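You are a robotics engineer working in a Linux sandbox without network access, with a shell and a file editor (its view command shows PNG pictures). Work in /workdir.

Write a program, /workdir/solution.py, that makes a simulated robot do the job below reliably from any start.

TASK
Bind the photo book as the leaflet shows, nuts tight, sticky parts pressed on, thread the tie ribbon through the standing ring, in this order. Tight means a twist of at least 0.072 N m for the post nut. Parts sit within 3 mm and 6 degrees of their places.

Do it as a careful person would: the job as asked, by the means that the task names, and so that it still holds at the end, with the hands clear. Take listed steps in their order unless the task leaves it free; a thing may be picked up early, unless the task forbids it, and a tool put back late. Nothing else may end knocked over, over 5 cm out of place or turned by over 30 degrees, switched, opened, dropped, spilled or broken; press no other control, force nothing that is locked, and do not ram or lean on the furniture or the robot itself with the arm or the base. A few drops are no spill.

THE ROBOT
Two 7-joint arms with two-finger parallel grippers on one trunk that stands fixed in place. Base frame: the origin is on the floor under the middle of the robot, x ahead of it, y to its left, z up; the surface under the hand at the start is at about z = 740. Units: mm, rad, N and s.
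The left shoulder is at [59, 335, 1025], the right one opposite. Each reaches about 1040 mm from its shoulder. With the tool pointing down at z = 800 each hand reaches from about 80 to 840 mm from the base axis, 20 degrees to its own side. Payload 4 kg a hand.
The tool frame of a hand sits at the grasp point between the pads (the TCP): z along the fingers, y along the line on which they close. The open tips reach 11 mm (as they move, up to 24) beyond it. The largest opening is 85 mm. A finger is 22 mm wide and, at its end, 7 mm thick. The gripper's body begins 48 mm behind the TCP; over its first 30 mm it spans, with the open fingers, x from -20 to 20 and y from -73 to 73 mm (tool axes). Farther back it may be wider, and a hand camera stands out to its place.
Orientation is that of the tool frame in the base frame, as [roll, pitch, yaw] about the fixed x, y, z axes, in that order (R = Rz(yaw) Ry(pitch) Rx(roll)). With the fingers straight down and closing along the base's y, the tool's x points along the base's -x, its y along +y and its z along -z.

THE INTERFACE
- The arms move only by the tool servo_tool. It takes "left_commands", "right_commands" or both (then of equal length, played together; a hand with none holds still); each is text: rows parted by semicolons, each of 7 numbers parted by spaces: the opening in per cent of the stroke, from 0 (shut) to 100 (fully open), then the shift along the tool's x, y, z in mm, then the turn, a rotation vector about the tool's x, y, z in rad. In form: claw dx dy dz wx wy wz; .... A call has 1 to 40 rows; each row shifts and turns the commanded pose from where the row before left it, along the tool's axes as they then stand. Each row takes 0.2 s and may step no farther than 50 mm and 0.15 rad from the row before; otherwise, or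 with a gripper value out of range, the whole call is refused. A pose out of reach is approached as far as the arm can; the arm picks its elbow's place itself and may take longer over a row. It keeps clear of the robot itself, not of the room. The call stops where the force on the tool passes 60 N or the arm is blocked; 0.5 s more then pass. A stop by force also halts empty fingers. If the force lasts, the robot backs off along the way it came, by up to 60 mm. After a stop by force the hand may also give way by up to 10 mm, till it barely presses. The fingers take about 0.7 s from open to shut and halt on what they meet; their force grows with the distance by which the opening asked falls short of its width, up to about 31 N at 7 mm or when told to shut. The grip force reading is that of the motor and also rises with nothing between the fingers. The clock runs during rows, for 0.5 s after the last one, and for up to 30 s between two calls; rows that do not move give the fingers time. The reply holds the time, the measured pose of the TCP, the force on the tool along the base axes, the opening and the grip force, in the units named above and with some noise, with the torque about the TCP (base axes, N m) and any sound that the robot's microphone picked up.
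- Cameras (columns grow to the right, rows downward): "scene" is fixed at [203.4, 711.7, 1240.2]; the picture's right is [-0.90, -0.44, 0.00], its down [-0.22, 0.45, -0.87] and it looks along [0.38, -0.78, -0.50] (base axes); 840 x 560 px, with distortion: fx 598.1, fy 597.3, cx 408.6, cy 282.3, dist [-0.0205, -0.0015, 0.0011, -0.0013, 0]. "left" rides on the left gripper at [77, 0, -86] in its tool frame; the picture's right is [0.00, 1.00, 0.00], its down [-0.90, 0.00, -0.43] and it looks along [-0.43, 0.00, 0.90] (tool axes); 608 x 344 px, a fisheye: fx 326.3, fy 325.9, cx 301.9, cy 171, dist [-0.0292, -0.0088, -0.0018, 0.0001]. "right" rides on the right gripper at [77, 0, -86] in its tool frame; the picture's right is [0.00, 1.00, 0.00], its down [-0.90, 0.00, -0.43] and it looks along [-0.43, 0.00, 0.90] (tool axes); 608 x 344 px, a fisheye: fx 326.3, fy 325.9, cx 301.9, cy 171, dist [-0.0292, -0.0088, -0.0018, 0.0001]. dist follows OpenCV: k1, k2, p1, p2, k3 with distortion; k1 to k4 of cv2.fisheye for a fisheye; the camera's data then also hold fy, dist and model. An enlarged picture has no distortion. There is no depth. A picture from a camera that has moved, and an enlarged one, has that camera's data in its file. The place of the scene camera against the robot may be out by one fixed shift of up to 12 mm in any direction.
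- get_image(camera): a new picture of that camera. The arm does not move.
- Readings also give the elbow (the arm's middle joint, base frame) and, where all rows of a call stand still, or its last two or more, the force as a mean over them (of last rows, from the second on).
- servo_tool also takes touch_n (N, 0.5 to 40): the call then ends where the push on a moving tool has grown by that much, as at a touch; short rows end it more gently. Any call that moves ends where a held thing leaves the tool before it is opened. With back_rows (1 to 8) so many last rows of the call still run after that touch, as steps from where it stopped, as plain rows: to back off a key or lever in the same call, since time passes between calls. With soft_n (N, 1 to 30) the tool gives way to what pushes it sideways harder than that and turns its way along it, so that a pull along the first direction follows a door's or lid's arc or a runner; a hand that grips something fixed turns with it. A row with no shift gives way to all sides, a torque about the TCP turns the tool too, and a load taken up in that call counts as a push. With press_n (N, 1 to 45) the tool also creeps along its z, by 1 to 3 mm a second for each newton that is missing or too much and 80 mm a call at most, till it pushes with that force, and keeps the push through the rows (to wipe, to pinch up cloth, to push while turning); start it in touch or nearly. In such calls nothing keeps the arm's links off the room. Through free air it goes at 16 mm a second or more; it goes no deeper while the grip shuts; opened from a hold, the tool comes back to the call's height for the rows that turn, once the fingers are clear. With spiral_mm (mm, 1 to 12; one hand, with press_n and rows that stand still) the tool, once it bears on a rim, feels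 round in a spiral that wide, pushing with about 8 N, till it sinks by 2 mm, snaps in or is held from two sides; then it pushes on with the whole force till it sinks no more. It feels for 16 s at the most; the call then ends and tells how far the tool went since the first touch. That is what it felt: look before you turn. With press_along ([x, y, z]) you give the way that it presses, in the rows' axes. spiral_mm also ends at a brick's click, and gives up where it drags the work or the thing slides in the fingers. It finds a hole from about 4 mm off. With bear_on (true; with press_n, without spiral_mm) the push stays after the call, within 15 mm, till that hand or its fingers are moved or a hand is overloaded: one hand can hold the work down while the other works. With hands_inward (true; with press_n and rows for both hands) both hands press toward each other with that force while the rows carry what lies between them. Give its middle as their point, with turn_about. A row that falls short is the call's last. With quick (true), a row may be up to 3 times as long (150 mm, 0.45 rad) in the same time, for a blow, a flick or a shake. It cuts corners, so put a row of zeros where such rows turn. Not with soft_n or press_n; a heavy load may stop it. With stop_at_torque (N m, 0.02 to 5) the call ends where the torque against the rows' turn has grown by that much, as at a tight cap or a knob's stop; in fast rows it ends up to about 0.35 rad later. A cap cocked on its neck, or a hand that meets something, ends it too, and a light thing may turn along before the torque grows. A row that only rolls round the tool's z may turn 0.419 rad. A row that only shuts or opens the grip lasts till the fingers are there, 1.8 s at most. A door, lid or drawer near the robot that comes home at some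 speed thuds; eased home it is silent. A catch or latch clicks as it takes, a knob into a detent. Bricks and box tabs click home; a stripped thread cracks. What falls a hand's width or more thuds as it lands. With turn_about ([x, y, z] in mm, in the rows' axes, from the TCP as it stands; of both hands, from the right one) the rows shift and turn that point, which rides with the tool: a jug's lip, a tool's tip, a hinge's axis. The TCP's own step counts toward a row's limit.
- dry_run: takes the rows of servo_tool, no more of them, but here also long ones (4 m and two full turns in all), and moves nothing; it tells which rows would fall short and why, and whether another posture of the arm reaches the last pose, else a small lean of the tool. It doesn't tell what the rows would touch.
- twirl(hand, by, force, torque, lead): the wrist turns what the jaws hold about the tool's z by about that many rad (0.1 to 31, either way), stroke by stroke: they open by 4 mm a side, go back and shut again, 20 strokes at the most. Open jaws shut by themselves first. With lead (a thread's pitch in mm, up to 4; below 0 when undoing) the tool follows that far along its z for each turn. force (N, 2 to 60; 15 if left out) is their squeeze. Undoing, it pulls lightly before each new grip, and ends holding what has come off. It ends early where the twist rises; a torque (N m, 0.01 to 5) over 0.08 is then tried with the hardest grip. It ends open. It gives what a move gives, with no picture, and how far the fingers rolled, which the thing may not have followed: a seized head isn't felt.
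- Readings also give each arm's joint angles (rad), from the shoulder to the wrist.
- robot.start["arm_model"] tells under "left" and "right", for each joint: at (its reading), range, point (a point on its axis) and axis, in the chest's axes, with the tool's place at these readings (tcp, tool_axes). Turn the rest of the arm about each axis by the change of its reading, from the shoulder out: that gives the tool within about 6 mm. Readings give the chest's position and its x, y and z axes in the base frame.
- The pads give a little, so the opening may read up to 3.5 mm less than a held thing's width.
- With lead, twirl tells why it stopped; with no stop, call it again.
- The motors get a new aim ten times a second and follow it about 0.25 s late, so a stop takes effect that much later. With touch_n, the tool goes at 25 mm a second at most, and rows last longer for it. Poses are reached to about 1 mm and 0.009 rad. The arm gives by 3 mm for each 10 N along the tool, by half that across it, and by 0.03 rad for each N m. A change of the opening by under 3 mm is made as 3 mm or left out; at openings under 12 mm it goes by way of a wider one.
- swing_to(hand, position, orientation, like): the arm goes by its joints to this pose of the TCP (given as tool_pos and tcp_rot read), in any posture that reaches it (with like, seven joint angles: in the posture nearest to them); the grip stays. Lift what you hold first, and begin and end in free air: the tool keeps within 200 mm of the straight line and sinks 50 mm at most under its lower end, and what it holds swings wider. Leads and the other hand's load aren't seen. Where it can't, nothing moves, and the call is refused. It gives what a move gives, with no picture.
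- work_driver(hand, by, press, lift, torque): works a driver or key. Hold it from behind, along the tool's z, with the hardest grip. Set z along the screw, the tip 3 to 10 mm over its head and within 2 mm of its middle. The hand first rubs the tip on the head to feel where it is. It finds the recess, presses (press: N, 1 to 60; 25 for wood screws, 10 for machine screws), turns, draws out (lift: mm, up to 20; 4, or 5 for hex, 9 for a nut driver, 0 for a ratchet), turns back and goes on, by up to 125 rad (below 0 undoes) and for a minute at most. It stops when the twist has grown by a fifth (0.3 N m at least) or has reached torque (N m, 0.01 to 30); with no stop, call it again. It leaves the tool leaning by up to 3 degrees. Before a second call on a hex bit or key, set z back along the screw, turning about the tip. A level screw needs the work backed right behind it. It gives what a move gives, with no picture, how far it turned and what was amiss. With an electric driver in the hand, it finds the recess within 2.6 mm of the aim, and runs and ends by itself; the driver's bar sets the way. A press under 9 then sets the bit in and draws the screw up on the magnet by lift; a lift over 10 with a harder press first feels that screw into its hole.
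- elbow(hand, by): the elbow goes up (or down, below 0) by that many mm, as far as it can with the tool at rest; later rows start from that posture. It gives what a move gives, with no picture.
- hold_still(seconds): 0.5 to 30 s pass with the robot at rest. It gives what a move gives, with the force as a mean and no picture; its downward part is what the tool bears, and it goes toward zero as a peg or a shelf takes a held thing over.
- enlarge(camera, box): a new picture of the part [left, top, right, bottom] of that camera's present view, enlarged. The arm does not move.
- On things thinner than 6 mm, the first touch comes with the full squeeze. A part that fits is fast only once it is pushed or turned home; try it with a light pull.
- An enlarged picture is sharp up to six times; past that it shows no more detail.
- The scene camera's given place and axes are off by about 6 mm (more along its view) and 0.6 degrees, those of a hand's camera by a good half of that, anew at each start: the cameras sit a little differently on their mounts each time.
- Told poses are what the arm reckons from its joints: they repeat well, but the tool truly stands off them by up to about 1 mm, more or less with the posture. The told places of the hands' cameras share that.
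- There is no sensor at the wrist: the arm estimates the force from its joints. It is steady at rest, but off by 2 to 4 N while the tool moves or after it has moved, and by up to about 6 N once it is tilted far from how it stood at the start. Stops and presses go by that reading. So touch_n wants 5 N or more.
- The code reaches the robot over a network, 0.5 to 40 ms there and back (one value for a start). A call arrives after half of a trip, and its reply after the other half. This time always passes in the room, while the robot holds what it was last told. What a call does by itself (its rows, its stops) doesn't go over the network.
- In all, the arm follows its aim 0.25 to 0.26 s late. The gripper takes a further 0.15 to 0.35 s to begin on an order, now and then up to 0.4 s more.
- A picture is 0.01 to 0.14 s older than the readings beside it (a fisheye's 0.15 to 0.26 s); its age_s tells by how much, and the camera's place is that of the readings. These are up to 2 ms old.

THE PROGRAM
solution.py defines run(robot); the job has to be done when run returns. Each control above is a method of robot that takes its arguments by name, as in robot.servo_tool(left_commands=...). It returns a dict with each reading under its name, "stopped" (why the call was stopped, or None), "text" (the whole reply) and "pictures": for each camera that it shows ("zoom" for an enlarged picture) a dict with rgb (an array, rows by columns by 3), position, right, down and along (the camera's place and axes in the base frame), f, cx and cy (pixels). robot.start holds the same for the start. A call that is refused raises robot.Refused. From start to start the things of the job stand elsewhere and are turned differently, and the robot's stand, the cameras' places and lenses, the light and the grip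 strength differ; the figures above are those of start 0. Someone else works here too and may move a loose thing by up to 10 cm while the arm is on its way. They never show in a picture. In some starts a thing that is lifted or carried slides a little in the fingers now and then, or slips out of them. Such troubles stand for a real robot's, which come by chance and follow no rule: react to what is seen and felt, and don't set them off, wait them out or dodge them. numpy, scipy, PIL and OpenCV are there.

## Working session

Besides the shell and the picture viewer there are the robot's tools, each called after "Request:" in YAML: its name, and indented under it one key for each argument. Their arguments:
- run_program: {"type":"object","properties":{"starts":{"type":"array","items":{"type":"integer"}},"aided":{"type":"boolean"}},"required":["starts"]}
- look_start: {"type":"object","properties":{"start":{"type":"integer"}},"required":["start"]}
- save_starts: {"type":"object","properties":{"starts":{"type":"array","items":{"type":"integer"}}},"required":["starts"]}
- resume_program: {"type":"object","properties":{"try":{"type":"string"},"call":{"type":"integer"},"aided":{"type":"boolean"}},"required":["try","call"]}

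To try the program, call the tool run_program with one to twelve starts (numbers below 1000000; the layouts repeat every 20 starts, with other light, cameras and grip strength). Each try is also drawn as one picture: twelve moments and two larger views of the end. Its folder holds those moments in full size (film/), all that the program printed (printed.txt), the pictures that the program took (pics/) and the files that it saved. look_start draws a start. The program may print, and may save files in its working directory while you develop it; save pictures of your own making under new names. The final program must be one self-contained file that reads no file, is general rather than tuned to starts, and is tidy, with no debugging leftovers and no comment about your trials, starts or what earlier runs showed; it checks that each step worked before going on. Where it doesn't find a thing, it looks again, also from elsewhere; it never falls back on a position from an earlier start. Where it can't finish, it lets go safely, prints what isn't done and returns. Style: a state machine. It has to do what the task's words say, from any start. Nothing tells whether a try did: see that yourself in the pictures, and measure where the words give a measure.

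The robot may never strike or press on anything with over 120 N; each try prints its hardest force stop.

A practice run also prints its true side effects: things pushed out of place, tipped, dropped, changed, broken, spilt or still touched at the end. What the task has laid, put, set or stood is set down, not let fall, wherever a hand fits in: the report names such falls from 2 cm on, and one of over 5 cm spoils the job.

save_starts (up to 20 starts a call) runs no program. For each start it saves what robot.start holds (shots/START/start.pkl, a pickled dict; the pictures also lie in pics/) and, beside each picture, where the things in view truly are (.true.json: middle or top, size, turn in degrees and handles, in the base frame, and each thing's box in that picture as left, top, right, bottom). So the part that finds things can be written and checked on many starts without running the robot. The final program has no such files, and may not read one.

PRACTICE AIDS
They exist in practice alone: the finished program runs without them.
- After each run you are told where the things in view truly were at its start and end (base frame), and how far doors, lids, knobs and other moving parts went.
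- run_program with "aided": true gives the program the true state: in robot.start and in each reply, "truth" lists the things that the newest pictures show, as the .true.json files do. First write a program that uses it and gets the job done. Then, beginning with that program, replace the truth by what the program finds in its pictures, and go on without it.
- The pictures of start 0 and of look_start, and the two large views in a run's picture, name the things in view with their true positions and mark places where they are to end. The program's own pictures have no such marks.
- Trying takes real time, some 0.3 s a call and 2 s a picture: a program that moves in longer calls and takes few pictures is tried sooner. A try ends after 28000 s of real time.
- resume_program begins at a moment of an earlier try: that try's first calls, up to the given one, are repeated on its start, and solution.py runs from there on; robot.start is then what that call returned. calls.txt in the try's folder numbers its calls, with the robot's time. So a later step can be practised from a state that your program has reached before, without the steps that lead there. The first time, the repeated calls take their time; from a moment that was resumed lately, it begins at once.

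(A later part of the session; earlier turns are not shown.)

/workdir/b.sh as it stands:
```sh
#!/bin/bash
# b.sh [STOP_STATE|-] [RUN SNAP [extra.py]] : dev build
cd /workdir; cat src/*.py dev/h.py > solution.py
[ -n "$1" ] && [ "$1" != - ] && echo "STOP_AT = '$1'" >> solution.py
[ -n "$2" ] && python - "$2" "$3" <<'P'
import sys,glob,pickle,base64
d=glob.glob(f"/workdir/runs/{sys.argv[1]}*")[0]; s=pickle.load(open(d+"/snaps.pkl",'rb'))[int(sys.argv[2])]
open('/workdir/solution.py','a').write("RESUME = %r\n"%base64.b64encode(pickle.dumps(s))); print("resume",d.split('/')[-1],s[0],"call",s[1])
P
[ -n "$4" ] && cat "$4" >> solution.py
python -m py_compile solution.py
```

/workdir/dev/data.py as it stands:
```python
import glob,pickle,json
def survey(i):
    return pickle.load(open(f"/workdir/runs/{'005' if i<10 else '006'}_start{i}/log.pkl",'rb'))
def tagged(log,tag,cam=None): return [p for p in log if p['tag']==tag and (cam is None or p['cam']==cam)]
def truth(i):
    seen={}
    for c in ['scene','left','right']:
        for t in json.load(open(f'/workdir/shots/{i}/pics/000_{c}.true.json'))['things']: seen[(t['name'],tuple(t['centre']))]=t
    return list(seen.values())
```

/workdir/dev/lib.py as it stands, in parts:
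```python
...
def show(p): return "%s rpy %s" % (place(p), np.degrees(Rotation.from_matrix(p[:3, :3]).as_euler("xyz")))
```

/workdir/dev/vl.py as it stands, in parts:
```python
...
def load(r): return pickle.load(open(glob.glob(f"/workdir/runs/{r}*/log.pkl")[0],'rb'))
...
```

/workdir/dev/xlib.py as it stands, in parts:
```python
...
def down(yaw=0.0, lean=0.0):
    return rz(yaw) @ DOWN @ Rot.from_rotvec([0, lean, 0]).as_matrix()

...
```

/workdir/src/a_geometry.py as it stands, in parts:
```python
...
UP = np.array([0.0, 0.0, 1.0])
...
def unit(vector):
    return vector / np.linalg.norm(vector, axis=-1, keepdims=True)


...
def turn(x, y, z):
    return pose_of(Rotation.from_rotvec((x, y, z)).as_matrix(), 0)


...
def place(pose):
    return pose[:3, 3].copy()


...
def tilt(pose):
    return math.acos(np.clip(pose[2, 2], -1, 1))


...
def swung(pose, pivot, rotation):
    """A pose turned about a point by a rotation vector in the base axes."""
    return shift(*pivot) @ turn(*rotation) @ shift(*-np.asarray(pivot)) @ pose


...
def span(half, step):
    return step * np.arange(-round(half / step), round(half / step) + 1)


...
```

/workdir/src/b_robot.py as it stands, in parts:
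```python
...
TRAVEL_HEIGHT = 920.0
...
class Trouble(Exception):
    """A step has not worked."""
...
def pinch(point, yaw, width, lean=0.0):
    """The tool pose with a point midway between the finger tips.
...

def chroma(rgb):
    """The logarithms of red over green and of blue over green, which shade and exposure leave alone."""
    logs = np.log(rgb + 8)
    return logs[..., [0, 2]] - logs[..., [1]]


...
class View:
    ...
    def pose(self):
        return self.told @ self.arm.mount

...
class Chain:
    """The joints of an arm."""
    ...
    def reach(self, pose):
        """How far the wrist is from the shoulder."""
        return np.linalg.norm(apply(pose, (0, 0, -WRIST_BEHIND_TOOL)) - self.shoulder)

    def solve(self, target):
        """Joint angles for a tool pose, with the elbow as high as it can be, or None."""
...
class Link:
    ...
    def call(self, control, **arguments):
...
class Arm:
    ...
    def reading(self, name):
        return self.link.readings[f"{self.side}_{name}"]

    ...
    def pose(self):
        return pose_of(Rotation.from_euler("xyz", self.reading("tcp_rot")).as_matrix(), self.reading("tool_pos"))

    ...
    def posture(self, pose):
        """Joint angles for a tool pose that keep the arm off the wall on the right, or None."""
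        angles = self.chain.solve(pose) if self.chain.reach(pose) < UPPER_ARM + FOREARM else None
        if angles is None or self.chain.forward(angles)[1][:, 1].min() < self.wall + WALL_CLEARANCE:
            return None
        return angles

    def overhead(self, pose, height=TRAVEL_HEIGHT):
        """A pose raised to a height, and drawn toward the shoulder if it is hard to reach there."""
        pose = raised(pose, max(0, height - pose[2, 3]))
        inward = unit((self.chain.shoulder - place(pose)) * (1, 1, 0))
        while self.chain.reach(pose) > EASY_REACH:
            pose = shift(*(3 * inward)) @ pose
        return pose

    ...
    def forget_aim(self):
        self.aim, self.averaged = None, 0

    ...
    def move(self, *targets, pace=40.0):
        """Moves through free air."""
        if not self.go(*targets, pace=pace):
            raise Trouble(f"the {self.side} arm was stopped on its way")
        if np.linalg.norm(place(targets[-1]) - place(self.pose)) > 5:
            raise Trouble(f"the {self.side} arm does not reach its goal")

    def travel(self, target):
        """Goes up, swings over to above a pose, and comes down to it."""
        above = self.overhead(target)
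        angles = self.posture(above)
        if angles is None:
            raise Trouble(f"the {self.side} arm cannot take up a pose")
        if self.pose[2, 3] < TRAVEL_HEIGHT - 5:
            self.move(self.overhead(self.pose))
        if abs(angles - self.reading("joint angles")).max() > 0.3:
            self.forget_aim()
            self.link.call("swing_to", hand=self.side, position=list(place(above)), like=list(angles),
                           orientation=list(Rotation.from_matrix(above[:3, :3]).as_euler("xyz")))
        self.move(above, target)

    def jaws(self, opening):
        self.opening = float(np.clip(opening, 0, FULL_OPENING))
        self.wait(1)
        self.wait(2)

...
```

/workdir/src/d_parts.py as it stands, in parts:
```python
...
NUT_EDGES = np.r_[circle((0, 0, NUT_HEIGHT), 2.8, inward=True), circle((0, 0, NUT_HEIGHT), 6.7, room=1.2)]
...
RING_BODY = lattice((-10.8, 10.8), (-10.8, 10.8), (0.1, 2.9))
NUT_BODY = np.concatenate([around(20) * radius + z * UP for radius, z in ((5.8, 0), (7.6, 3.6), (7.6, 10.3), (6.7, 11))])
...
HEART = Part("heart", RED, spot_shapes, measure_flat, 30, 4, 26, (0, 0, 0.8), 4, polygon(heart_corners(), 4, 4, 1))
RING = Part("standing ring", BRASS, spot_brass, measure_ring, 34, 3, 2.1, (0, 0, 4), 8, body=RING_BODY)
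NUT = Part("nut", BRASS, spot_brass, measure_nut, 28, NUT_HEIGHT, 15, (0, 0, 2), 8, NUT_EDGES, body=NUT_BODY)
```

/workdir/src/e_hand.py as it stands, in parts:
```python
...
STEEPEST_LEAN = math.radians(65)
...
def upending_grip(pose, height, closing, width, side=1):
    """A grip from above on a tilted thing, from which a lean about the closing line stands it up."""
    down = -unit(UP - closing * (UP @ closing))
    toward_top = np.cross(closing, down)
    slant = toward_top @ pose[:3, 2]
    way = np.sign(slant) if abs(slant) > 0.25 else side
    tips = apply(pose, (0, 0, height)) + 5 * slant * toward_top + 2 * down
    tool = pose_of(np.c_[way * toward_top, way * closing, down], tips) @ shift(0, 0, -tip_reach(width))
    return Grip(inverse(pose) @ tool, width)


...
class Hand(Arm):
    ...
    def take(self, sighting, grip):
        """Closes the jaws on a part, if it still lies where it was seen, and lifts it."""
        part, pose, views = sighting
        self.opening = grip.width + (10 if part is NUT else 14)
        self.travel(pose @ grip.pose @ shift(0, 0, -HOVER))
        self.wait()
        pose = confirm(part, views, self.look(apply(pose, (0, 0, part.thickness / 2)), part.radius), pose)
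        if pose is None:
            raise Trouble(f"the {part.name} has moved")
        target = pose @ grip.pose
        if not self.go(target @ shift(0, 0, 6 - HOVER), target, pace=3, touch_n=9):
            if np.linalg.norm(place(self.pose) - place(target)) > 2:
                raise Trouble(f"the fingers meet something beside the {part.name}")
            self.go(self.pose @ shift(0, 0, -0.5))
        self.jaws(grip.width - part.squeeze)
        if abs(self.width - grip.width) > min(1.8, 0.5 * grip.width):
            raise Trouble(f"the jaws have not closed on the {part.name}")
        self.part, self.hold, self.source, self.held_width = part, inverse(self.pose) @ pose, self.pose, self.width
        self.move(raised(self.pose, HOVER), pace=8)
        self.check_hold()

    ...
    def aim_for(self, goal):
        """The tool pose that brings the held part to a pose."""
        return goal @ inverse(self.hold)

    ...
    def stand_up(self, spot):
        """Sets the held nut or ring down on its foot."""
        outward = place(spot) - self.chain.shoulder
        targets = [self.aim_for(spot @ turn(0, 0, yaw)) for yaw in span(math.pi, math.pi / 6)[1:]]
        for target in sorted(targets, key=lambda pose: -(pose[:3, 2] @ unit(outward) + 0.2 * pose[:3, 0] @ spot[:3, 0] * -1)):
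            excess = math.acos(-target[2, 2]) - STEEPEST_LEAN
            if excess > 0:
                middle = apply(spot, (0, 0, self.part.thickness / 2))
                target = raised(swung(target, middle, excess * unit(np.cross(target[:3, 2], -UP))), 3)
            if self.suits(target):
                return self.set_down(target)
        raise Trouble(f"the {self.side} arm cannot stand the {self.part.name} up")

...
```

Request:
resume_program:
  try: "035_start5"
  call: 109

```text
start 5: the program ran to its end; ended at 852 s after 289 calls; force stops 0; side effects: none; picture: runs/038_start5/film.png
truly, at the start (base frame, mm): green cover tag middle [552.0, -437.0, 755.0], turned -90.0 degrees; back cover middle [552.0, -282.0, 773.0], turned -90.0 degrees; blue photo page middle [540.0, 82.0, 756.0], turned -92.0 degrees; spacer strip middle [635.0, -254.0, 755.0], turned -90.0 degrees; yellow photo page middle [622.0, 213.0, 756.0], turned -89.0 degrees; spacer strip middle [635.0, -302.0, 755.0], turned -90.0 degrees; purple photo page middle [457.0, 82.0, 756.0], turned -88.0 degrees; spacer strip middle [635.0, -350.0, 755.0], turned -90.0 degrees; orange photo page middle [623.0, 83.0, 756.0], turned -91.0 degrees; spacer strip middle [635.0, -398.0, 755.0], turned -90.0 degrees; teal photo page middle [456.0, 212.0, 756.0], turned -89.0 degrees; spacer strip middle [635.0, -446.0, 755.0], turned -90.0 degrees; front cover middle [539.0, 212.0, 755.0], turned -90.0 degrees; white cover tag middle [469.0, -265.0, 755.0], turned -90.0 degrees; heart sticker middle [470.0, -342.0, 756.0], turned -90.0 degrees; standing ring middle [471.0, -311.0, 760.0], turned 2.0 degrees
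truly, at the end (base frame, mm): green cover tag middle [552.0, -437.0, 755.0], turned -90.0 degrees; back cover middle [524.0, -60.0, 771.0], turned -90.0 degrees; blue photo page middle [540.0, 82.0, 756.0], turned -92.0 degrees; spacer strip middle [635.0, -254.0, 755.0], turned -90.0 degrees; yellow photo page middle [622.0, 213.0, 756.0], turned -89.0 degrees; spacer strip middle [635.0, -302.0, 755.0], turned -90.0 degrees; purple photo page middle [457.0, 82.0, 756.0], turned -88.0 degrees; spacer strip middle [635.0, -350.0, 755.0], turned -90.0 degrees; orange photo page middle [623.0, 83.0, 756.0], turned -91.0 degrees; spacer strip middle [635.0, -398.0, 755.0], turned -90.0 degrees; teal photo page middle [456.0, 212.0, 756.0], turned -89.0 degrees; spacer strip middle [635.0, -446.0, 755.0], turned -90.0 degrees; front cover middle [539.0, 212.0, 755.0], turned -90.0 degrees; white cover tag middle [469.0, -265.0, 755.0], turned -90.0 degrees; heart sticker middle [470.0, -342.0, 756.0], turned -90.0 degrees; standing ring middle [532.0, -137.0, 762.0], turned -90.0 degrees
```

```bash
cd /workdir; cut -c1-190 runs/038_start5/out.txt
```

```text
== 0 PARK_RING call 109 t 185.4 pic 0 laid 0 fail 0
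    body [1, 2, 3] measure_ring/inspect 0.78 [ 471.3 -305.3  752.5] rpy [  0.7  34.6 -87.7] tilt 35 0.5s
    jaws right t 229.0 [ 471.6 -314.5  785.4] F [0.4, 0.7, 3.1] w 16.8 g 35.0
    STOP play/go/move/take stopped in row 6 (right hand): the held thing left the tool; the commanded pose is now the measured one [471.7, -314.4, 820.3] [-0.6, 0.9, -0.3]
While laying out the standing ring: the right arm was stopped on its way.
    jaws right t 232.5 [ 471.7 -314.4  820.3] F [-0.6, 0.9, -0.1] w 15.2 g 0.0
== 1 PARK_RING call 140 t 234.2 pic 5 laid 0 fail 1
    body [6, 7, 8] measure_ring/inspect 0.93 [ 470.1 -316.1  746.9] rpy [ -0.2   0.6 -82.5] tilt 1 0.6s
    jaws right t 291.0 [ 470.4 -316.7  781.3] F [0.8, 1.2, -0.4] w 2.0 g 37.0
    STOP play/go/lower/set_down touch [532.0, -136.8, 786.8] [-0.6, -0.3, 0.1]
    jaws right t 315.1 [ 532.  -136.7  786.8] F [-0.6, -0.3, -1.2] w 15.8 g 0.1
    body [10, 11, 12] measure_ring/inspect 0.96 [ 531.9 -137.   752.7] rpy [  -0.3   -0.3 -179.8] tilt 0 0.4s
== 2 PARK_NUT call 192 t 345.1 pic 13 laid 0 fail 0
    body [14, 15, 16] measure_nut/inspect 1.00 [ 450.2 -401.9  746.5] rpy [ 0.3 -0.6 -0.9] tilt 1 0.6s
    body [14, 15, 16] measure_nut/inspect 1.00 [ 450.2 -401.9  746.5] rpy [ 0.3 -0.6 -0.9] tilt 1 0.5s
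    jaws right t 424.7 [ 450.5 -402.2  774.7] F [-0.4, 0.0, 0.0] w 14.5 g 32.8
    STOP play/go/lower/set_down touch [507.3, -175.6, 780.5] [-0.6, -0.3, 0.4]
    jaws right t 441.4 [ 507.3 -175.6  780.6] F [-0.4, -0.2, 0.1] w 24.4 g 0.1
    body [18, 19, 20] measure_nut/inspect 1.00 [ 507.3 -174.9  752.1] rpy [  0.9  -1.7 -57.5] tilt 2 0.7s
    body [18, 19, 20] measure_nut/inspect 1.00 [ 507.3 -175.   752.1] rpy [  0.8  -2.6 -58.1] tilt 3 0.5s
== 3 PARK_NUT call 244 t 471.1 pic 21 laid 0 fail 0
    body [22, 23, 24] measure_nut/inspect 0.98 [ 467.  -487.1  747.4] rpy [88.2 -6.2  7. ] tilt 88 0.5s
    jaws right t 542.6 [ 468.5 -497.6  772.1] F [0.0, 1.4, 4.3] w 13.2 g 30.6
While laying out the nuts: the jaws have not closed on the nut.
    jaws right t 544.8 [ 468.6 -497.7  771.8] F [1.2, 1.5, 0.6] w 21.4 g 0.1
== 4 PARK_NUT call 274 t 546.6 pic 26 laid 0 fail 1
    body [27, 28, 29] measure_nut/inspect 0.97 [ 467.3 -487.   747.7] rpy [89.7 -2.7  7.2] tilt 90 0.7s
    jaws right t 616.7 [ 468.8 -497.4  772.5] F [-1.0, 1.2, 4.2] w 12.9 g 26.9
While laying out the nuts: the jaws have not closed on the nut.
    jaws right t 619.2 [ 468.6 -497.3  772.7] F [-0.3, 0.7, 0.6] w 20.8 g 0.1
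== 5 PARK_NUT call 304 t 620.9 pic 31 laid 0 fail 2
    body [32, 33, 34] measure_nut/inspect 0.96 [ 467.2 -486.8  747.7] rpy [88.9 -4.1  7.8] tilt 89 0.4s
    jaws right t 690.8 [ 468.5 -496.9  772.8] F [-0.5, 0.4, 5.2] w 12.9 g 26.0
While laying out the nuts: the jaws have not closed on the nut.
    jaws right t 693.2 [ 468.5 -496.8  772.9] F [0.4, 0.1, 0.9] w 20.8 g 0.0
== 6 PARK_NUT call 334 t 695.0 pic 36 laid 0 fail 3
    body [37, 38, 39] measure_nut/inspect 0.95 [ 467.1 -486.8  747.9] rpy [89.2 -3.6  7.8] tilt 89 0.4s
    jaws right t 764.4 [ 469.2 -496.9  772.2] F [-0.1, 2.1, 6.0] w 13.2 g 43.2
While laying out the nuts: the jaws have not closed on the nut.
    jaws right t 767.1 [ 469.  -496.8  772.8] F [1.0, 1.3, 1.1] w 21.4 g 0.1
== 7 PARK_NUT call 364 t 768.8 pic 41 laid 0 fail 4
    body [42, 43, 44] measure_nut/inspect 0.95 [ 467.8 -486.6  747.9] rpy [88.5 -5.8  7. ] tilt 89 0.7s
    jaws right t 838.6 [ 469.4 -497.1  772.5] F [-0.8, -0.7, 3.5] w 12.9 g 29.3
While laying out the nuts: the jaws have not closed on the nut.
    jaws right t 840.7 [ 469.2 -497.1  770.6] F [-0.1, 1.2, 0.6] w 20.8 g 0.1
END GIVEN_UP
```

```bash
cd /workdir; python dev/vm.py 038 5 330 1 2 3 4 6 9 22 23 24 25 && echo ok
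```

```text
ok
```

View /workdir/tmp/a.png

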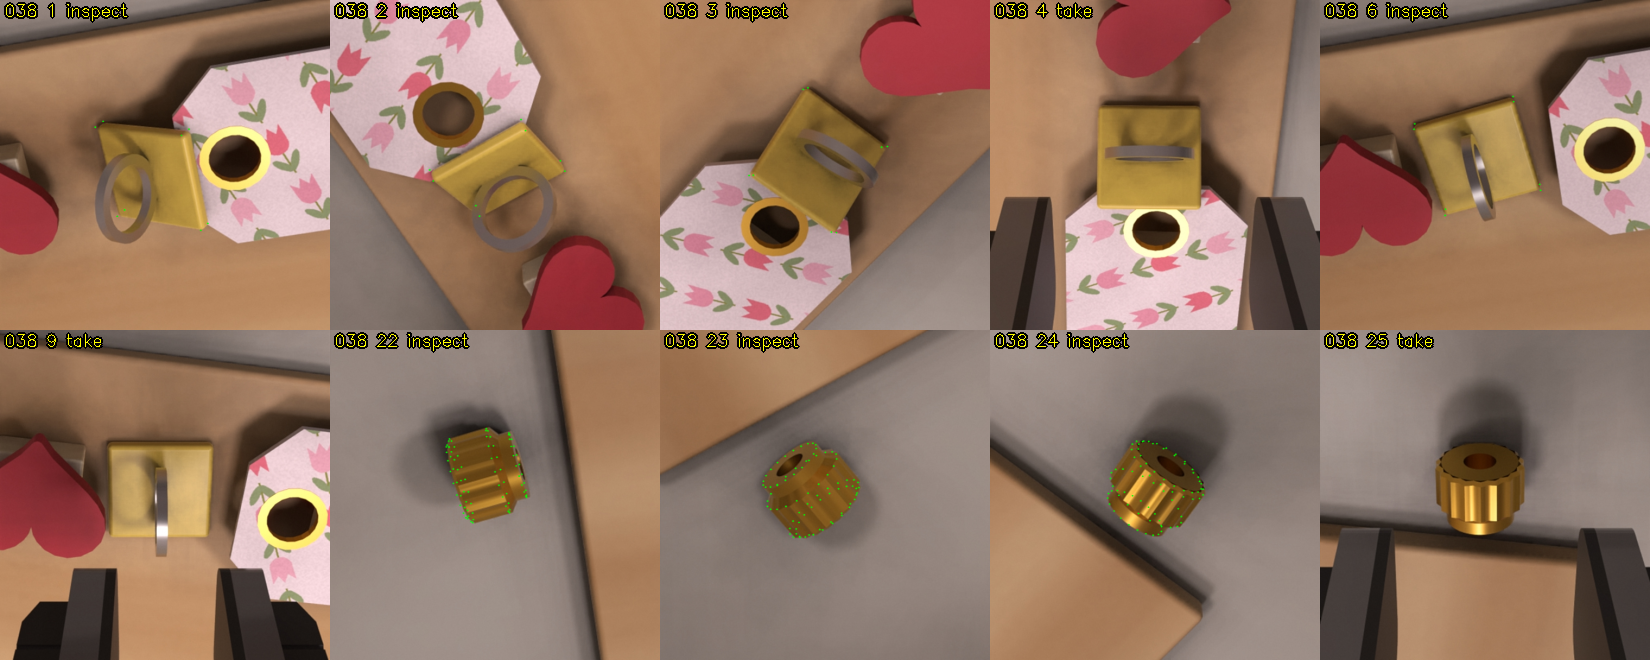

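```bash
cd /workdir; python - <<'P'
import re
s=open('src/e_hand.py').read()
s=s.replace("5 * slant * toward_top + 2 * down","7 * slant * toward_top + (4 + 2 * abs(slant)) * down")
s=s.replace("if abs(self.width - grip.width) > min(1.8, 0.5 * grip.width):","if not -min(3, 0.5 * grip.width) < self.width - grip.width < 1.8:")
s=s.replace("""        outward = place(spot) - self.chain.shoulder
        targets = [self.aim_for(spot @ turn(0, 0, yaw)) for yaw in span(math.pi, math.pi / 6)[1:]]
        for target in sorted(targets, key=lambda pose: -(pose[:3, 2] @ unit(outward) + 0.2 * pose[:3, 0] @ spot[:3, 0] * -1)):
""","""        outward = unit(place(spot) - self.chain.shoulder)
        targets = [self.aim_for(spot @ turn(0, 0, yaw)) for yaw in span(math.pi, math.pi / 6)[1:]]
        for target in sorted(targets, key=lambda pose: 0.2 * pose[:3, 0] @ spot[:3, 0] - pose[:3, 2] @ outward):
""")
open('src/e_hand.py','w').write(s)
s=open('src/d_parts.py').read()
s=s.replace("(0, 0, 4), 8, body=RING_BODY","(0, 0, 4), body=RING_BODY").replace("(0, 0, 2), 8, NUT_EDGES, body=NUT_BODY","(0, 0, 2), edges=NUT_EDGES, body=NUT_BODY")
open('src/d_parts.py','w').write(s)
P
./b.sh - 035 3
```

```text
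resume 035_start5 PARK_RING call 109
```

Request:
resume_program:
  try: "035_start5"
  call: 109

```text
start 5: the program ran to its end; ended at 842 s after 298 calls; force stops 0; side effects: none; picture: runs/039_start5/film.png
truly, at the start (base frame, mm): green cover tag middle [552.0, -437.0, 755.0], turned -90.0 degrees; back cover middle [552.0, -282.0, 773.0], turned -90.0 degrees; blue photo page middle [540.0, 82.0, 756.0], turned -92.0 degrees; spacer strip middle [635.0, -254.0, 755.0], turned -90.0 degrees; yellow photo page middle [622.0, 213.0, 756.0], turned -89.0 degrees; spacer strip middle [635.0, -302.0, 755.0], turned -90.0 degrees; purple photo page middle [457.0, 82.0, 756.0], turned -88.0 degrees; spacer strip middle [635.0, -350.0, 755.0], turned -90.0 degrees; orange photo page middle [623.0, 83.0, 756.0], turned -91.0 degrees; spacer strip middle [635.0, -398.0, 755.0], turned -90.0 degrees; teal photo page middle [456.0, 212.0, 756.0], turned -89.0 degrees; spacer strip middle [635.0, -446.0, 755.0], turned -90.0 degrees; front cover middle [539.0, 212.0, 755.0], turned -90.0 degrees; white cover tag middle [469.0, -265.0, 755.0], turned -90.0 degrees; heart sticker middle [470.0, -342.0, 756.0], turned -90.0 degrees; standing ring middle [471.0, -311.0, 760.0], turned 2.0 degrees
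truly, at the end (base frame, mm): green cover tag middle [552.0, -437.0, 755.0], turned -90.0 degrees; back cover middle [524.0, -60.0, 771.0], turned -90.0 degrees; blue photo page middle [540.0, 82.0, 756.0], turned -92.0 degrees; spacer strip middle [635.0, -254.0, 755.0], turned -90.0 degrees; yellow photo page middle [622.0, 213.0, 756.0], turned -89.0 degrees; spacer strip middle [635.0, -302.0, 755.0], turned -90.0 degrees; purple photo page middle [457.0, 82.0, 756.0], turned -88.0 degrees; spacer strip middle [635.0, -350.0, 755.0], turned -90.0 degrees; orange photo page middle [623.0, 83.0, 756.0], turned -91.0 degrees; spacer strip middle [635.0, -398.0, 755.0], turned -90.0 degrees; teal photo page middle [456.0, 212.0, 756.0], turned -89.0 degrees; spacer strip middle [635.0, -446.0, 755.0], turned -90.0 degrees; front cover middle [539.0, 212.0, 755.0], turned -90.0 degrees; white cover tag middle [469.0, -265.0, 755.0], turned -90.0 degrees; heart sticker middle [470.0, -342.0, 756.0], turned -90.0 degrees; standing ring middle [533.0, -137.0, 762.0], turned 119.0 degrees
```

```bash
cd /workdir; cut -c1-170 runs/039_start5/out.txt | head -120
```

```text
== 0 PARK_RING call 109 t 185.4 pic 0 laid 0 fail 0
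    body [1, 2, 3] measure_ring/inspect 0.78 [ 471.2 -305.3  752.2] rpy [  1.1  33.9 -87.8] tilt 34 0.5s
    jaws right t 229.0 [ 470.8 -316.2  782.1] F [-0.8, 1.2, 0.6] w 18.2 g 25.0
    STOP play/go/lower/set_down touch [526.4, -141.4, 782.7] [0.3, 0.3, 0.9]
    jaws right t 249.6 [ 526.4 -141.4  782.7] F [0.5, 0.3, 0.5] w 28.1 g 0.0
    body [5, 6, 7] measure_ring/inspect 0.96 [ 532.8 -137.   752.8] rpy [  0.3  -0.7 -60.7] tilt 1 0.6s
== 1 PARK_NUT call 161 t 279.3 pic 8 laid 0 fail 0
    body [9, 10, 11] measure_nut/inspect 1.00 [ 450.  -402.   746.5] rpy [  2.4   0.4 146.9] tilt 2 0.6s
    body [9, 10, 11] measure_nut/inspect 1.00 [ 449.9 -402.   746.5] rpy [  2.7  -0.2 146.6] tilt 3 0.5s
    jaws right t 359.8 [ 450.5 -401.6  772.2] F [1.3, -0.9, -0.1] w 14.5 g 25.5
    STOP play/go/lower/set_down touch [506.6, -175.1, 778.3] [-0.3, 0.5, 0.0]
    jaws right t 376.2 [ 506.5 -175.1  778.3] F [-0.2, 0.5, -0.5] w 24.4 g 0.0
    body [13, 14, 15] measure_nut/inspect 0.97 [ 507.4 -174.7  752.4] rpy [ 4.6 -0.1 -1.4] tilt 5 0.4s
    body [13, 14, 15] measure_nut/inspect 0.95 [ 507.1 -174.6  752.4] rpy [ 4.7  2.  -4.1] tilt 5 0.3s
== 2 PARK_NUT call 213 t 405.7 pic 16 laid 0 fail 0
    body [17, 18, 19] measure_nut/inspect 0.97 [ 466.8 -486.8  747.9] rpy [89.1 -2.5  7.8] tilt 89 0.7s
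    jaws right t 476.7 [ 467.8 -499.2  766.1] F [0.9, 1.0, 0.0] w 14.9 g 23.5
While laying out the nuts: swing_to was refused: it found no way there; nothing moved.
    STOP play/go/lower/set_down touch [467.8, -499.9, 766.1] [-0.5, 0.1, 1.1]
    jaws right t 490.2 [ 467.8 -499.9  766.1] F [-0.2, 0.2, 0.7] w 24.8 g 0.0
== 3 PARK_NUT call 251 t 491.9 pic 21 laid 0 fail 1
    body [22, 23, 24] measure_nut/inspect 0.97 [ 466.1 -487.9  748. ] rpy [89.3 -3.1  7.1] tilt 89 0.7s
    jaws right t 562.1 [ 467.7 -500.5  766.3] F [0.7, 2.2, 1.8] w 14.9 g 24.8
While laying out the nuts: swing_to was refused: it found no way there; nothing moved.
    STOP play/go/lower/set_down touch [468.2, -499.8, 766.1] [0.1, 0.6, 0.5]
    jaws right t 575.9 [ 468.2 -499.8  766.1] F [-0.1, 0.7, 0.0] w 24.8 g 0.1
== 4 PARK_NUT call 289 t 577.6 pic 26 laid 0 fail 2
    body [27, 28, 29] measure_nut/inspect 0.96 [ 466.6 -487.3  747.9] rpy [88.5 -5.5  7.1] tilt 89 0.8s
    jaws right t 647.4 [ 468.3 -500.   766.1] F [-0.8, 1.6, 1.9] w 14.9 g 25.0
While laying out the nuts: swing_to was refused: it found no way there; nothing moved.
    STOP play/go/lower/set_down touch [468.4, -499.7, 765.9] [0.7, 1.5, 2.3]
    jaws right t 661.0 [ 468.4 -499.7  765.9] F [0.6, 1.6, 2.2] w 24.8 g 0.1
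== 5 PARK_NUT call 327 t 662.7 pic 31 laid 0 fail 3
    body [32, 33, 34] measure_nut/inspect 0.89 [ 466.6 -486.9  747.8] rpy [88.8 -4.3  7.4] tilt 89 0.7s
    jaws right t 732.1 [ 468.1 -498.7  767.2] F [0.6, 1.5, 0.3] w 14.9 g 28.8
While laying out the nuts: swing_to was refused: it found no way there; nothing moved.
    STOP play/go/lower/set_down touch [468.2, -499.2, 767.1] [-0.1, 0.1, 1.4]
    jaws right t 745.9 [ 468.3 -499.2  767.1] F [0.1, -0.1, 1.1] w 24.8 g 0.0
== 6 PARK_NUT call 365 t 747.6 pic 36 laid 0 fail 4
    body [37, 38, 39] measure_nut/inspect 0.97 [ 466.5 -486.9  747.8] rpy [89.4 -1.7  7.6] tilt 89 0.7s
    jaws right t 816.8 [ 467.6 -498.9  766.9] F [0.5, 0.3, 0.4] w 15.2 g 24.6
While laying out the nuts: swing_to was refused: it found no way there; nothing moved.
    STOP play/go/lower/set_down touch [467.8, -499.1, 767.0] [1.2, 0.4, 0.4]
    jaws right t 830.6 [ 467.8 -499.1  767. ] F [1.2, 0.5, 0.0] w 24.8 g 0.1
END GIVEN_UP
```

```bash
cd /workdir; cat dev/lib.py; cat > tmp/t1.py <<'P'
exec(open('/workdir/dev/lib.py').read())
import base64
sn=pickle.load(open('runs/039_start5/snaps.pkl','rb')); name,call,blob,model=sn[2]
d=pickle.loads(blob); jig=d['jig']; print(show(jig), d['H'][1]['wall'])
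ch=Chain(model['right'],np.array([0.3,0.1,1024.6]))
print(ch.limits)
for yaw in range(-60,100,30):
  for lean in (0,30,65):
    p=pinch(np.array([552,-175,920.]),np.radians(yaw),15,np.radians(lean))
    print(yaw,lean,round(ch.reach(p)),ch.solve(p))
P
python tmp/t1.py
```

```text
import sys,os,pickle,glob,time; sys.path.insert(0,'/workdir/dev')
for f in sorted(glob.glob('/workdir/src/*.py')): exec(compile(open(f).read(),f,'exec'))
from data import *; from view import sheet
np.set_printoptions(precision=2,suppress=True,linewidth=200)
def draw(view,items,scale=1):
    im=np.ascontiguousarray(np.clip(view.rgb,0,255).astype(np.uint8))
    if scale!=1: im=cv2.resize(im,None,fx=scale,fy=scale,interpolation=cv2.INTER_CUBIC)
    for pts,col in items:
        for u in view.project(np.array(pts).reshape(-1,3)):
            if np.all(np.abs(u)<5000): cv2.circle(im,tuple(int(round(x*8)) for x in (u+0.5)*scale-0.5),8,col,-1,cv2.LINE_AA,3)
    return im
def ortho(v,plane,half,step,grid=10):
    im=v.sample(grid_on(plane,half,step)); im=np.ascontiguousarray(im.transpose(1,0,2)[::-1].clip(0,255).astype(np.uint8))
    if grid:
        for k in np.arange(-(half//grid)*grid,half,grid):
            for l in np.arange(-(half//grid)*grid,half,grid):
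                cv2.drawMarker(im,(int(round((k+half)/step)),im.shape[0]-1-int(round((l+half)/step))),(0,0,255) if k or l else (0,255,0),cv2.MARKER_CROSS,7)
    return im
class FakeLink:
    def __init__(s,i=5): s.readings=pickle.load(open(f'/workdir/shots/{i}/start.pkl','rb'))
_FL=FakeLink()
def arms(i):
    M=pickle.load(open('/workdir/tmp/mounts.pkl','rb')); out={}
    for h in ('left','right'):
        a=Arm(_FL,h); a.mount,a.zoom=M[i,h]; out[h]=a
    return out
def views(i,tag,h):
    a=arms(i)[h]; T={t['name']:t for t in truth(i)}
    C=np.array(T['blue photo page']['centre'])+[0,65,0] if h=='left' else np.array(T['heart sticker']['centre'])+[83,-20,0]
    a.grey=table_grey([View(p,a,C,190) for p in tagged(survey(i),'cal',h)]); return [View(p,a,C,190) for p in tagged(survey(i),tag,h)]
from vm import runlog
def lv(p):
    a=Arm(_FL,p['cam']); a.mount,a.zoom=p['mount'],p['zoom']; a.grey=p.get('grey',a.grey); v=View(p,a,p['point'],p.get('radius',50)); v.width=p['width']; v.tool=p.get('tool'); return v
def show(p): return "%s rpy %s" % (place(p), np.degrees(Rotation.from_matrix(p[:3, :3]).as_euler("xyz")))
[634.78 -94.3  790.  ] rpy [  0.     0.   -89.57] -692.5
[[-2.9  -2.05 -2.9   0.18 -2.9  -1.89 -2.9 ]
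 [ 2.93  2.08  2.93  2.41  2.93  1.92  2.93]]
-60 0 563 [0.3  0.57 0.   1.41 0.   1.16 1.79]
-60 30 601 [ 0.02  0.75 -0.    1.23 -0.46  1.45  2.2 ]
-60 65 649 [-0.17  1.11  0.    0.97 -0.82  1.88  2.36]
-30 0 563 [0.3  0.57 0.   1.41 0.   1.16 2.32]
-30 30 664 [ 0.11  0.92  0.    0.88 -0.31  1.77  2.51]
-30 65 752 None
0 0 563 [0.3  0.57 0.   1.41 0.   1.16 2.84]
0 30 699 None
0 65 808 None
30 0 563 [ 0.32  0.57  0.03  1.41 -0.02  1.16 -2.9 ]
30 30 703 None
30 65 813 None
60 0 563 [ 0.3   0.57 -0.    1.41  0.    1.16 -2.4 ]
60 30 674 [ 0.48  0.94  0.    0.83  0.28  1.81 -2.57]
60 65 767 None
90 0 563 [ 0.3   0.57 -0.    1.41  0.    1.16 -1.87]
90 30 616 [ 0.58  0.78 -0.    1.17  0.43  1.51 -2.25]
90 65 673 [ 0.8   1.16  0.15  0.84  0.7   1.92 -2.29]
```

```bash
cd /workdir; cat >> tmp/t1.py <<'P'
print()
for yaw in range(-270,-60,30):
  for lean in (0,30,65):
    p=pinch(np.array([552,-175,905.]),np.radians(yaw),15,np.radians(lean))
    print(yaw,lean,round(ch.reach(p)),ch.solve(p))
print(ch.solve(pinch(np.array([467,-499,905.]),np.radians(97),15)))
P
python tmp/t1.py | tail -22; cat dev/x3.py
```

```text
-270 0 557 [ 0.3   0.59  0.    1.44  0.    1.12 -1.87]
-270 30 611 [ 0.58  0.79 -0.    1.19  0.43  1.47 -2.26]
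-270 65 673 [ 0.78  1.18  0.08  0.85  0.74  1.92 -2.33]
-240 0 557 [ 0.3   0.58 -0.    1.44  0.    1.12 -1.35]
-240 30 534 [ 0.63  0.62 -0.    1.54  0.58  1.12 -1.97]
-240 65 540 [ 0.88  0.91 -0.    1.52  1.02  1.46 -2.47]
-210 0 557 [ 0.3   0.58 -0.    1.44  0.    1.12 -0.83]
-210 30 454 [ 0.6   0.46  0.    1.84  0.73  0.74 -1.64]
-210 65 385 [ 0.92  0.72 -0.    2.08  1.53  1.12 -2.76]
-180 0 557 [ 0.3   0.58 -0.    1.44  0.    1.12 -0.3 ]
-180 30 397 [ 0.44  0.34 -0.    2.03  0.66  0.36 -1.02]
-180 65 245 None
-150 0 557 [ 0.3   0.58 -0.    1.44  0.    1.12  0.22]
-150 30 391 [ 0.2   0.33  0.    2.05 -0.56  0.3   0.83]
-150 65 227 None
-120 0 557 [ 0.3   0.58 -0.    1.44  0.    1.12  0.74]
-120 30 439 [ 0.02  0.43  0.    1.88 -0.75  0.68  1.58]
-120 65 353 [-0.31  0.69  0.    2.17 -1.65  1.09  2.83]
-90 0 557 [0.3  0.58 0.   1.44 0.   1.12 1.27]
-90 30 517 [-0.03  0.59  0.    1.59 -0.61  1.06  1.93]
-90 65 510 [-0.29  0.87  0.    1.62 -1.08  1.39  2.51]
[-0.4   0.43 -0.    1.71  0.    1.01 -1.05]
def ribbon_ends(v, P):
    pts = grid_on(level(P[0], P[1], 740.5), 70, 0.4); c = v.sample(pts)
    m = ((c[..., 1] - c[..., 2]) / (c.sum(2) + 30) > 0.08) & (c[..., 1] > 0.85 * c[..., 0])
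    n, lab = cv2.connectedComponents(m.astype(np.uint8)); out = []
    for k in range(1, n):
        q = pts[lab == k]
        if len(q) > 500:
            x0 = np.sort(q[:, 0])[5]; out.append((x0, [q[(q[:, 0] > x0 + a) & (q[:, 0] < x0 + a + 4), 1].mean() for a in (0, 15, 30)]))
    return out
def corner(p, lean): return level(*p, math.pi) @ FINGERS_DOWN @ turn(0, math.radians(lean), 0) @ shift(11, 0, -tip_reach(2))
def front(p, lean=52): return level(*p, 0) @ FINGERS_DOWN @ turn(0, -math.radians(lean), 0) @ shift(0, 0, -tip_reach(2))
@dev
def run(robot):
    link, L, R = resumed(robot); R.opening = 85; R.wall = -694
    L.move(raised(L.pose, 40) @ shift(40, 0, 0)); rest(L)
    P = np.array([765, -95, 740.]); H = np.array([636.2, -128.9, 832.5])
    R.travel(R.viewpoint(P, 200, math.pi, math.radians(88))); R.wait(); v = R.look(P, 70)
    ends = ribbon_ends(v, P); print(ends)
    x0, ys = min(ends, key=lambda e: e[1][0])
    p = np.array([x0 + 21, ys[1], 740.])
    g = corner(p, 25)
    R.opening = 14; R.travel(raised(g, 20)); R.go(raised(g, 3), pace=5); R.go(raised(g, -5), pace=1, touch_n=5); state(R, "touch"); print(apply(R.pose, (-11, 0, 24)))
    R.wait(4, press_n=8); R.opening = 0; R.wait(8, press_n=8); R.forget_aim(); state(R, "shut"); print(apply(R.pose, (-11, 0, 24)))
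    R.go(raised(g, 30), pace=5); state(R, "up"); R.wait()
    L.travel(front(H + (-70, 0, 30))); print(L.reading('joint angles'))
    R.go(raised(g, 100), pace=10); R.go(corner(H + (50, 0, 0), 10), pace=10); state(R, "up")
    Q = H + (10, 0, 0); L.opening = 60
    L.move(L.viewpoint(Q, 200, math.radians(-35), math.radians(20))); L.wait(); L.look(Q + (25, 0, 0), 35)
    for x in (32, 32, 26, 20, 14, 9, 4.5, 4.5):
        R.go(corner(H + (x, 0, 1.5), 10), pace=3); R.wait(); L.look(Q, 32)
    L.opening = 22; w = front(H + (-40, 0, 2)); L.move(w); L.wait(); L.look(H, 25); print(L.reading("joint angles"))
    L.go(front(H + (-8.5, 0, 2)), pace=4); L.wait(); L.look(H, 25); state(L, "B"); R.look(H, 40)
    L.jaws(0); L.look(H, 25); state(L, "B"); R.jaws(20); R.look(H, 40)
    R.go(corner(H + (15, 0, 15), 10), corner(H + (15, 0, 80), 10), pace=8); R.wait(); R.look(H, 40)
    R.opening = 85; Q = H + (-30, 0, -10)
    R.travel(R.viewpoint(Q, 200, math.radians(-225), math.radians(45))); R.wait(); R.look(Q, 80)
    for x in (-20, -60, -110):
        L.go(front(H + (x, 0, 2)), pace=5); L.wait(); state(L, "pull"); R.look(Q, 100)
    L.go(front(H + (-130, 0, 0), 20), front(H + (-130, 0, -72), 0), pace=6); state(L, "down"); R.look(Q, 140)
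    L.jaws(25); L.go(raised(L.pose, 120)); link.call("hold_still", seconds=5); R.look(Q, 140); rest(L); rest(R)
```

```bash
cd /workdir; python - <<'P'
s=open('src/e_hand.py').read()
s=s.replace("""        outward = unit(place(spot) - self.chain.shoulder)
""","").replace("0.2 * pose[:3, 0] @ spot[:3, 0] - pose[:3, 2] @ outward","(0.2 * pose[:3, 0] + pose[:3, 2]) @ spot[:3, 0]")
open('src/e_hand.py','w').write(s)
s=open('src/b_robot.py').read()
old=s[s.index("    def travel(self, target):"):s.index("    def jaws(self, opening):")]
new='''    def swing(self, pose):
        """Takes up the posture for a pose by way of the joints, unless the arm is nearly in it."""
        angles = self.posture(pose)
        if angles is None:
            raise Trouble(f"the {self.side} arm cannot take up a pose")
        if abs(angles - self.reading("joint angles")).max() > 0.3:
            self.forget_aim()
            self.link.call("swing_to", hand=self.side, position=list(place(pose)), like=list(angles),
                           orientation=list(Rotation.from_matrix(pose[:3, :3]).as_euler("xyz")))

    def travel(self, target):
        """Goes up, swings over to above a pose, and comes down to it."""
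        above = self.overhead(target)
        if self.pose[2, 3] < TRAVEL_HEIGHT - 5:
            self.move(self.overhead(self.pose))
        try:
            self.swing(above)
        except Trouble:
            for detour in (self.overhead(plumb(self.pose)), self.overhead(plumb(target)), above):
                self.swing(detour)
        self.move(above, target)

'''
s=s.replace(old,new)
s=s.replace('''def chroma(rgb):''','''def lean_of(tool):
    """The rotation vector that makes the fingers of a tool pose point straight down."""
    axis = np.cross(tool[:3, 2], -UP)
    return axis * (math.pi - tilt(tool)) / (np.linalg.norm(axis) + 1e-9)


def plumb(tool):
    return swung(tool, place(tool), lean_of(tool))


def chroma(rgb):''')
open('src/b_robot.py','w').write(s)
s=open('src/e_hand.py').read()
s=s.replace("""            excess = math.acos(-target[2, 2]) - STEEPEST_LEAN
""","""            excess = np.linalg.norm(lean_of(target)) - STEEPEST_LEAN
""").replace("excess * unit(np.cross(target[:3, 2], -UP))","excess * unit(lean_of(target))")
open('src/e_hand.py','w').write(s)
P
./b.sh - 039 2
```

```text
resume 039_start5 PARK_NUT call 213
```

Request:
resume_program:
  try: "039_start5"
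  call: 213

```text
start 5: the program ran to its end; ended at 1459 s after 638 calls; force stops 0; side effects: emboss feed tipped; emboss feed was pushed out of place; picture: runs/040_start5/film.png
truly, at the start (base frame, mm): green cover tag middle [552.0, -437.0, 755.0], turned -90.0 degrees; back cover middle [552.0, -282.0, 773.0], turned -90.0 degrees; blue photo page middle [540.0, 82.0, 756.0], turned -92.0 degrees; spacer strip middle [635.0, -254.0, 755.0], turned -90.0 degrees; yellow photo page middle [622.0, 213.0, 756.0], turned -89.0 degrees; spacer strip middle [635.0, -302.0, 755.0], turned -90.0 degrees; purple photo page middle [457.0, 82.0, 756.0], turned -88.0 degrees; spacer strip middle [635.0, -350.0, 755.0], turned -90.0 degrees; orange photo page middle [623.0, 83.0, 756.0], turned -91.0 degrees; spacer strip middle [635.0, -398.0, 755.0], turned -90.0 degrees; teal photo page middle [456.0, 212.0, 756.0], turned -89.0 degrees; spacer strip middle [635.0, -446.0, 755.0], turned -90.0 degrees; front cover middle [539.0, 212.0, 755.0], turned -90.0 degrees; white cover tag middle [469.0, -265.0, 755.0], turned -90.0 degrees; heart sticker middle [470.0, -342.0, 756.0], turned -90.0 degrees; standing ring middle [471.0, -311.0, 760.0], turned 2.0 degrees
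truly, at the end (base frame, mm): green cover tag middle [635.0, -139.0, 789.0], turned -90.0 degrees; back cover middle [635.0, -94.0, 809.0], turned -90.0 degrees; blue photo page middle [635.0, -94.0, 795.0], turned -90.0 degrees; spacer strip middle [635.0, -51.0, 796.0], turned -90.0 degrees; yellow photo page middle [635.0, -95.0, 800.0], turned -90.0 degrees; spacer strip middle [635.0, -50.0, 801.0], turned -90.0 degrees; purple photo page middle [634.0, -95.0, 805.0], turned -90.0 degrees; spacer strip middle [635.0, -51.0, 806.0], turned -90.0 degrees; orange photo page middle [635.0, -94.0, 810.0], turned -90.0 degrees; spacer strip middle [635.0, -50.0, 811.0], turned -89.0 degrees; teal photo page middle [635.0, -94.0, 815.0], turned -90.0 degrees; spacer strip middle [672.0, -443.0, 753.0], turned -88.0 degrees; front cover middle [539.0, 212.0, 755.0], turned -90.0 degrees; white cover tag middle [477.0, -268.0, 755.0], turned -88.0 degrees; heart sticker middle [480.0, -345.0, 756.0], turned -88.0 degrees; standing ring middle [532.0, -137.0, 762.0], turned 119.0 degrees
```

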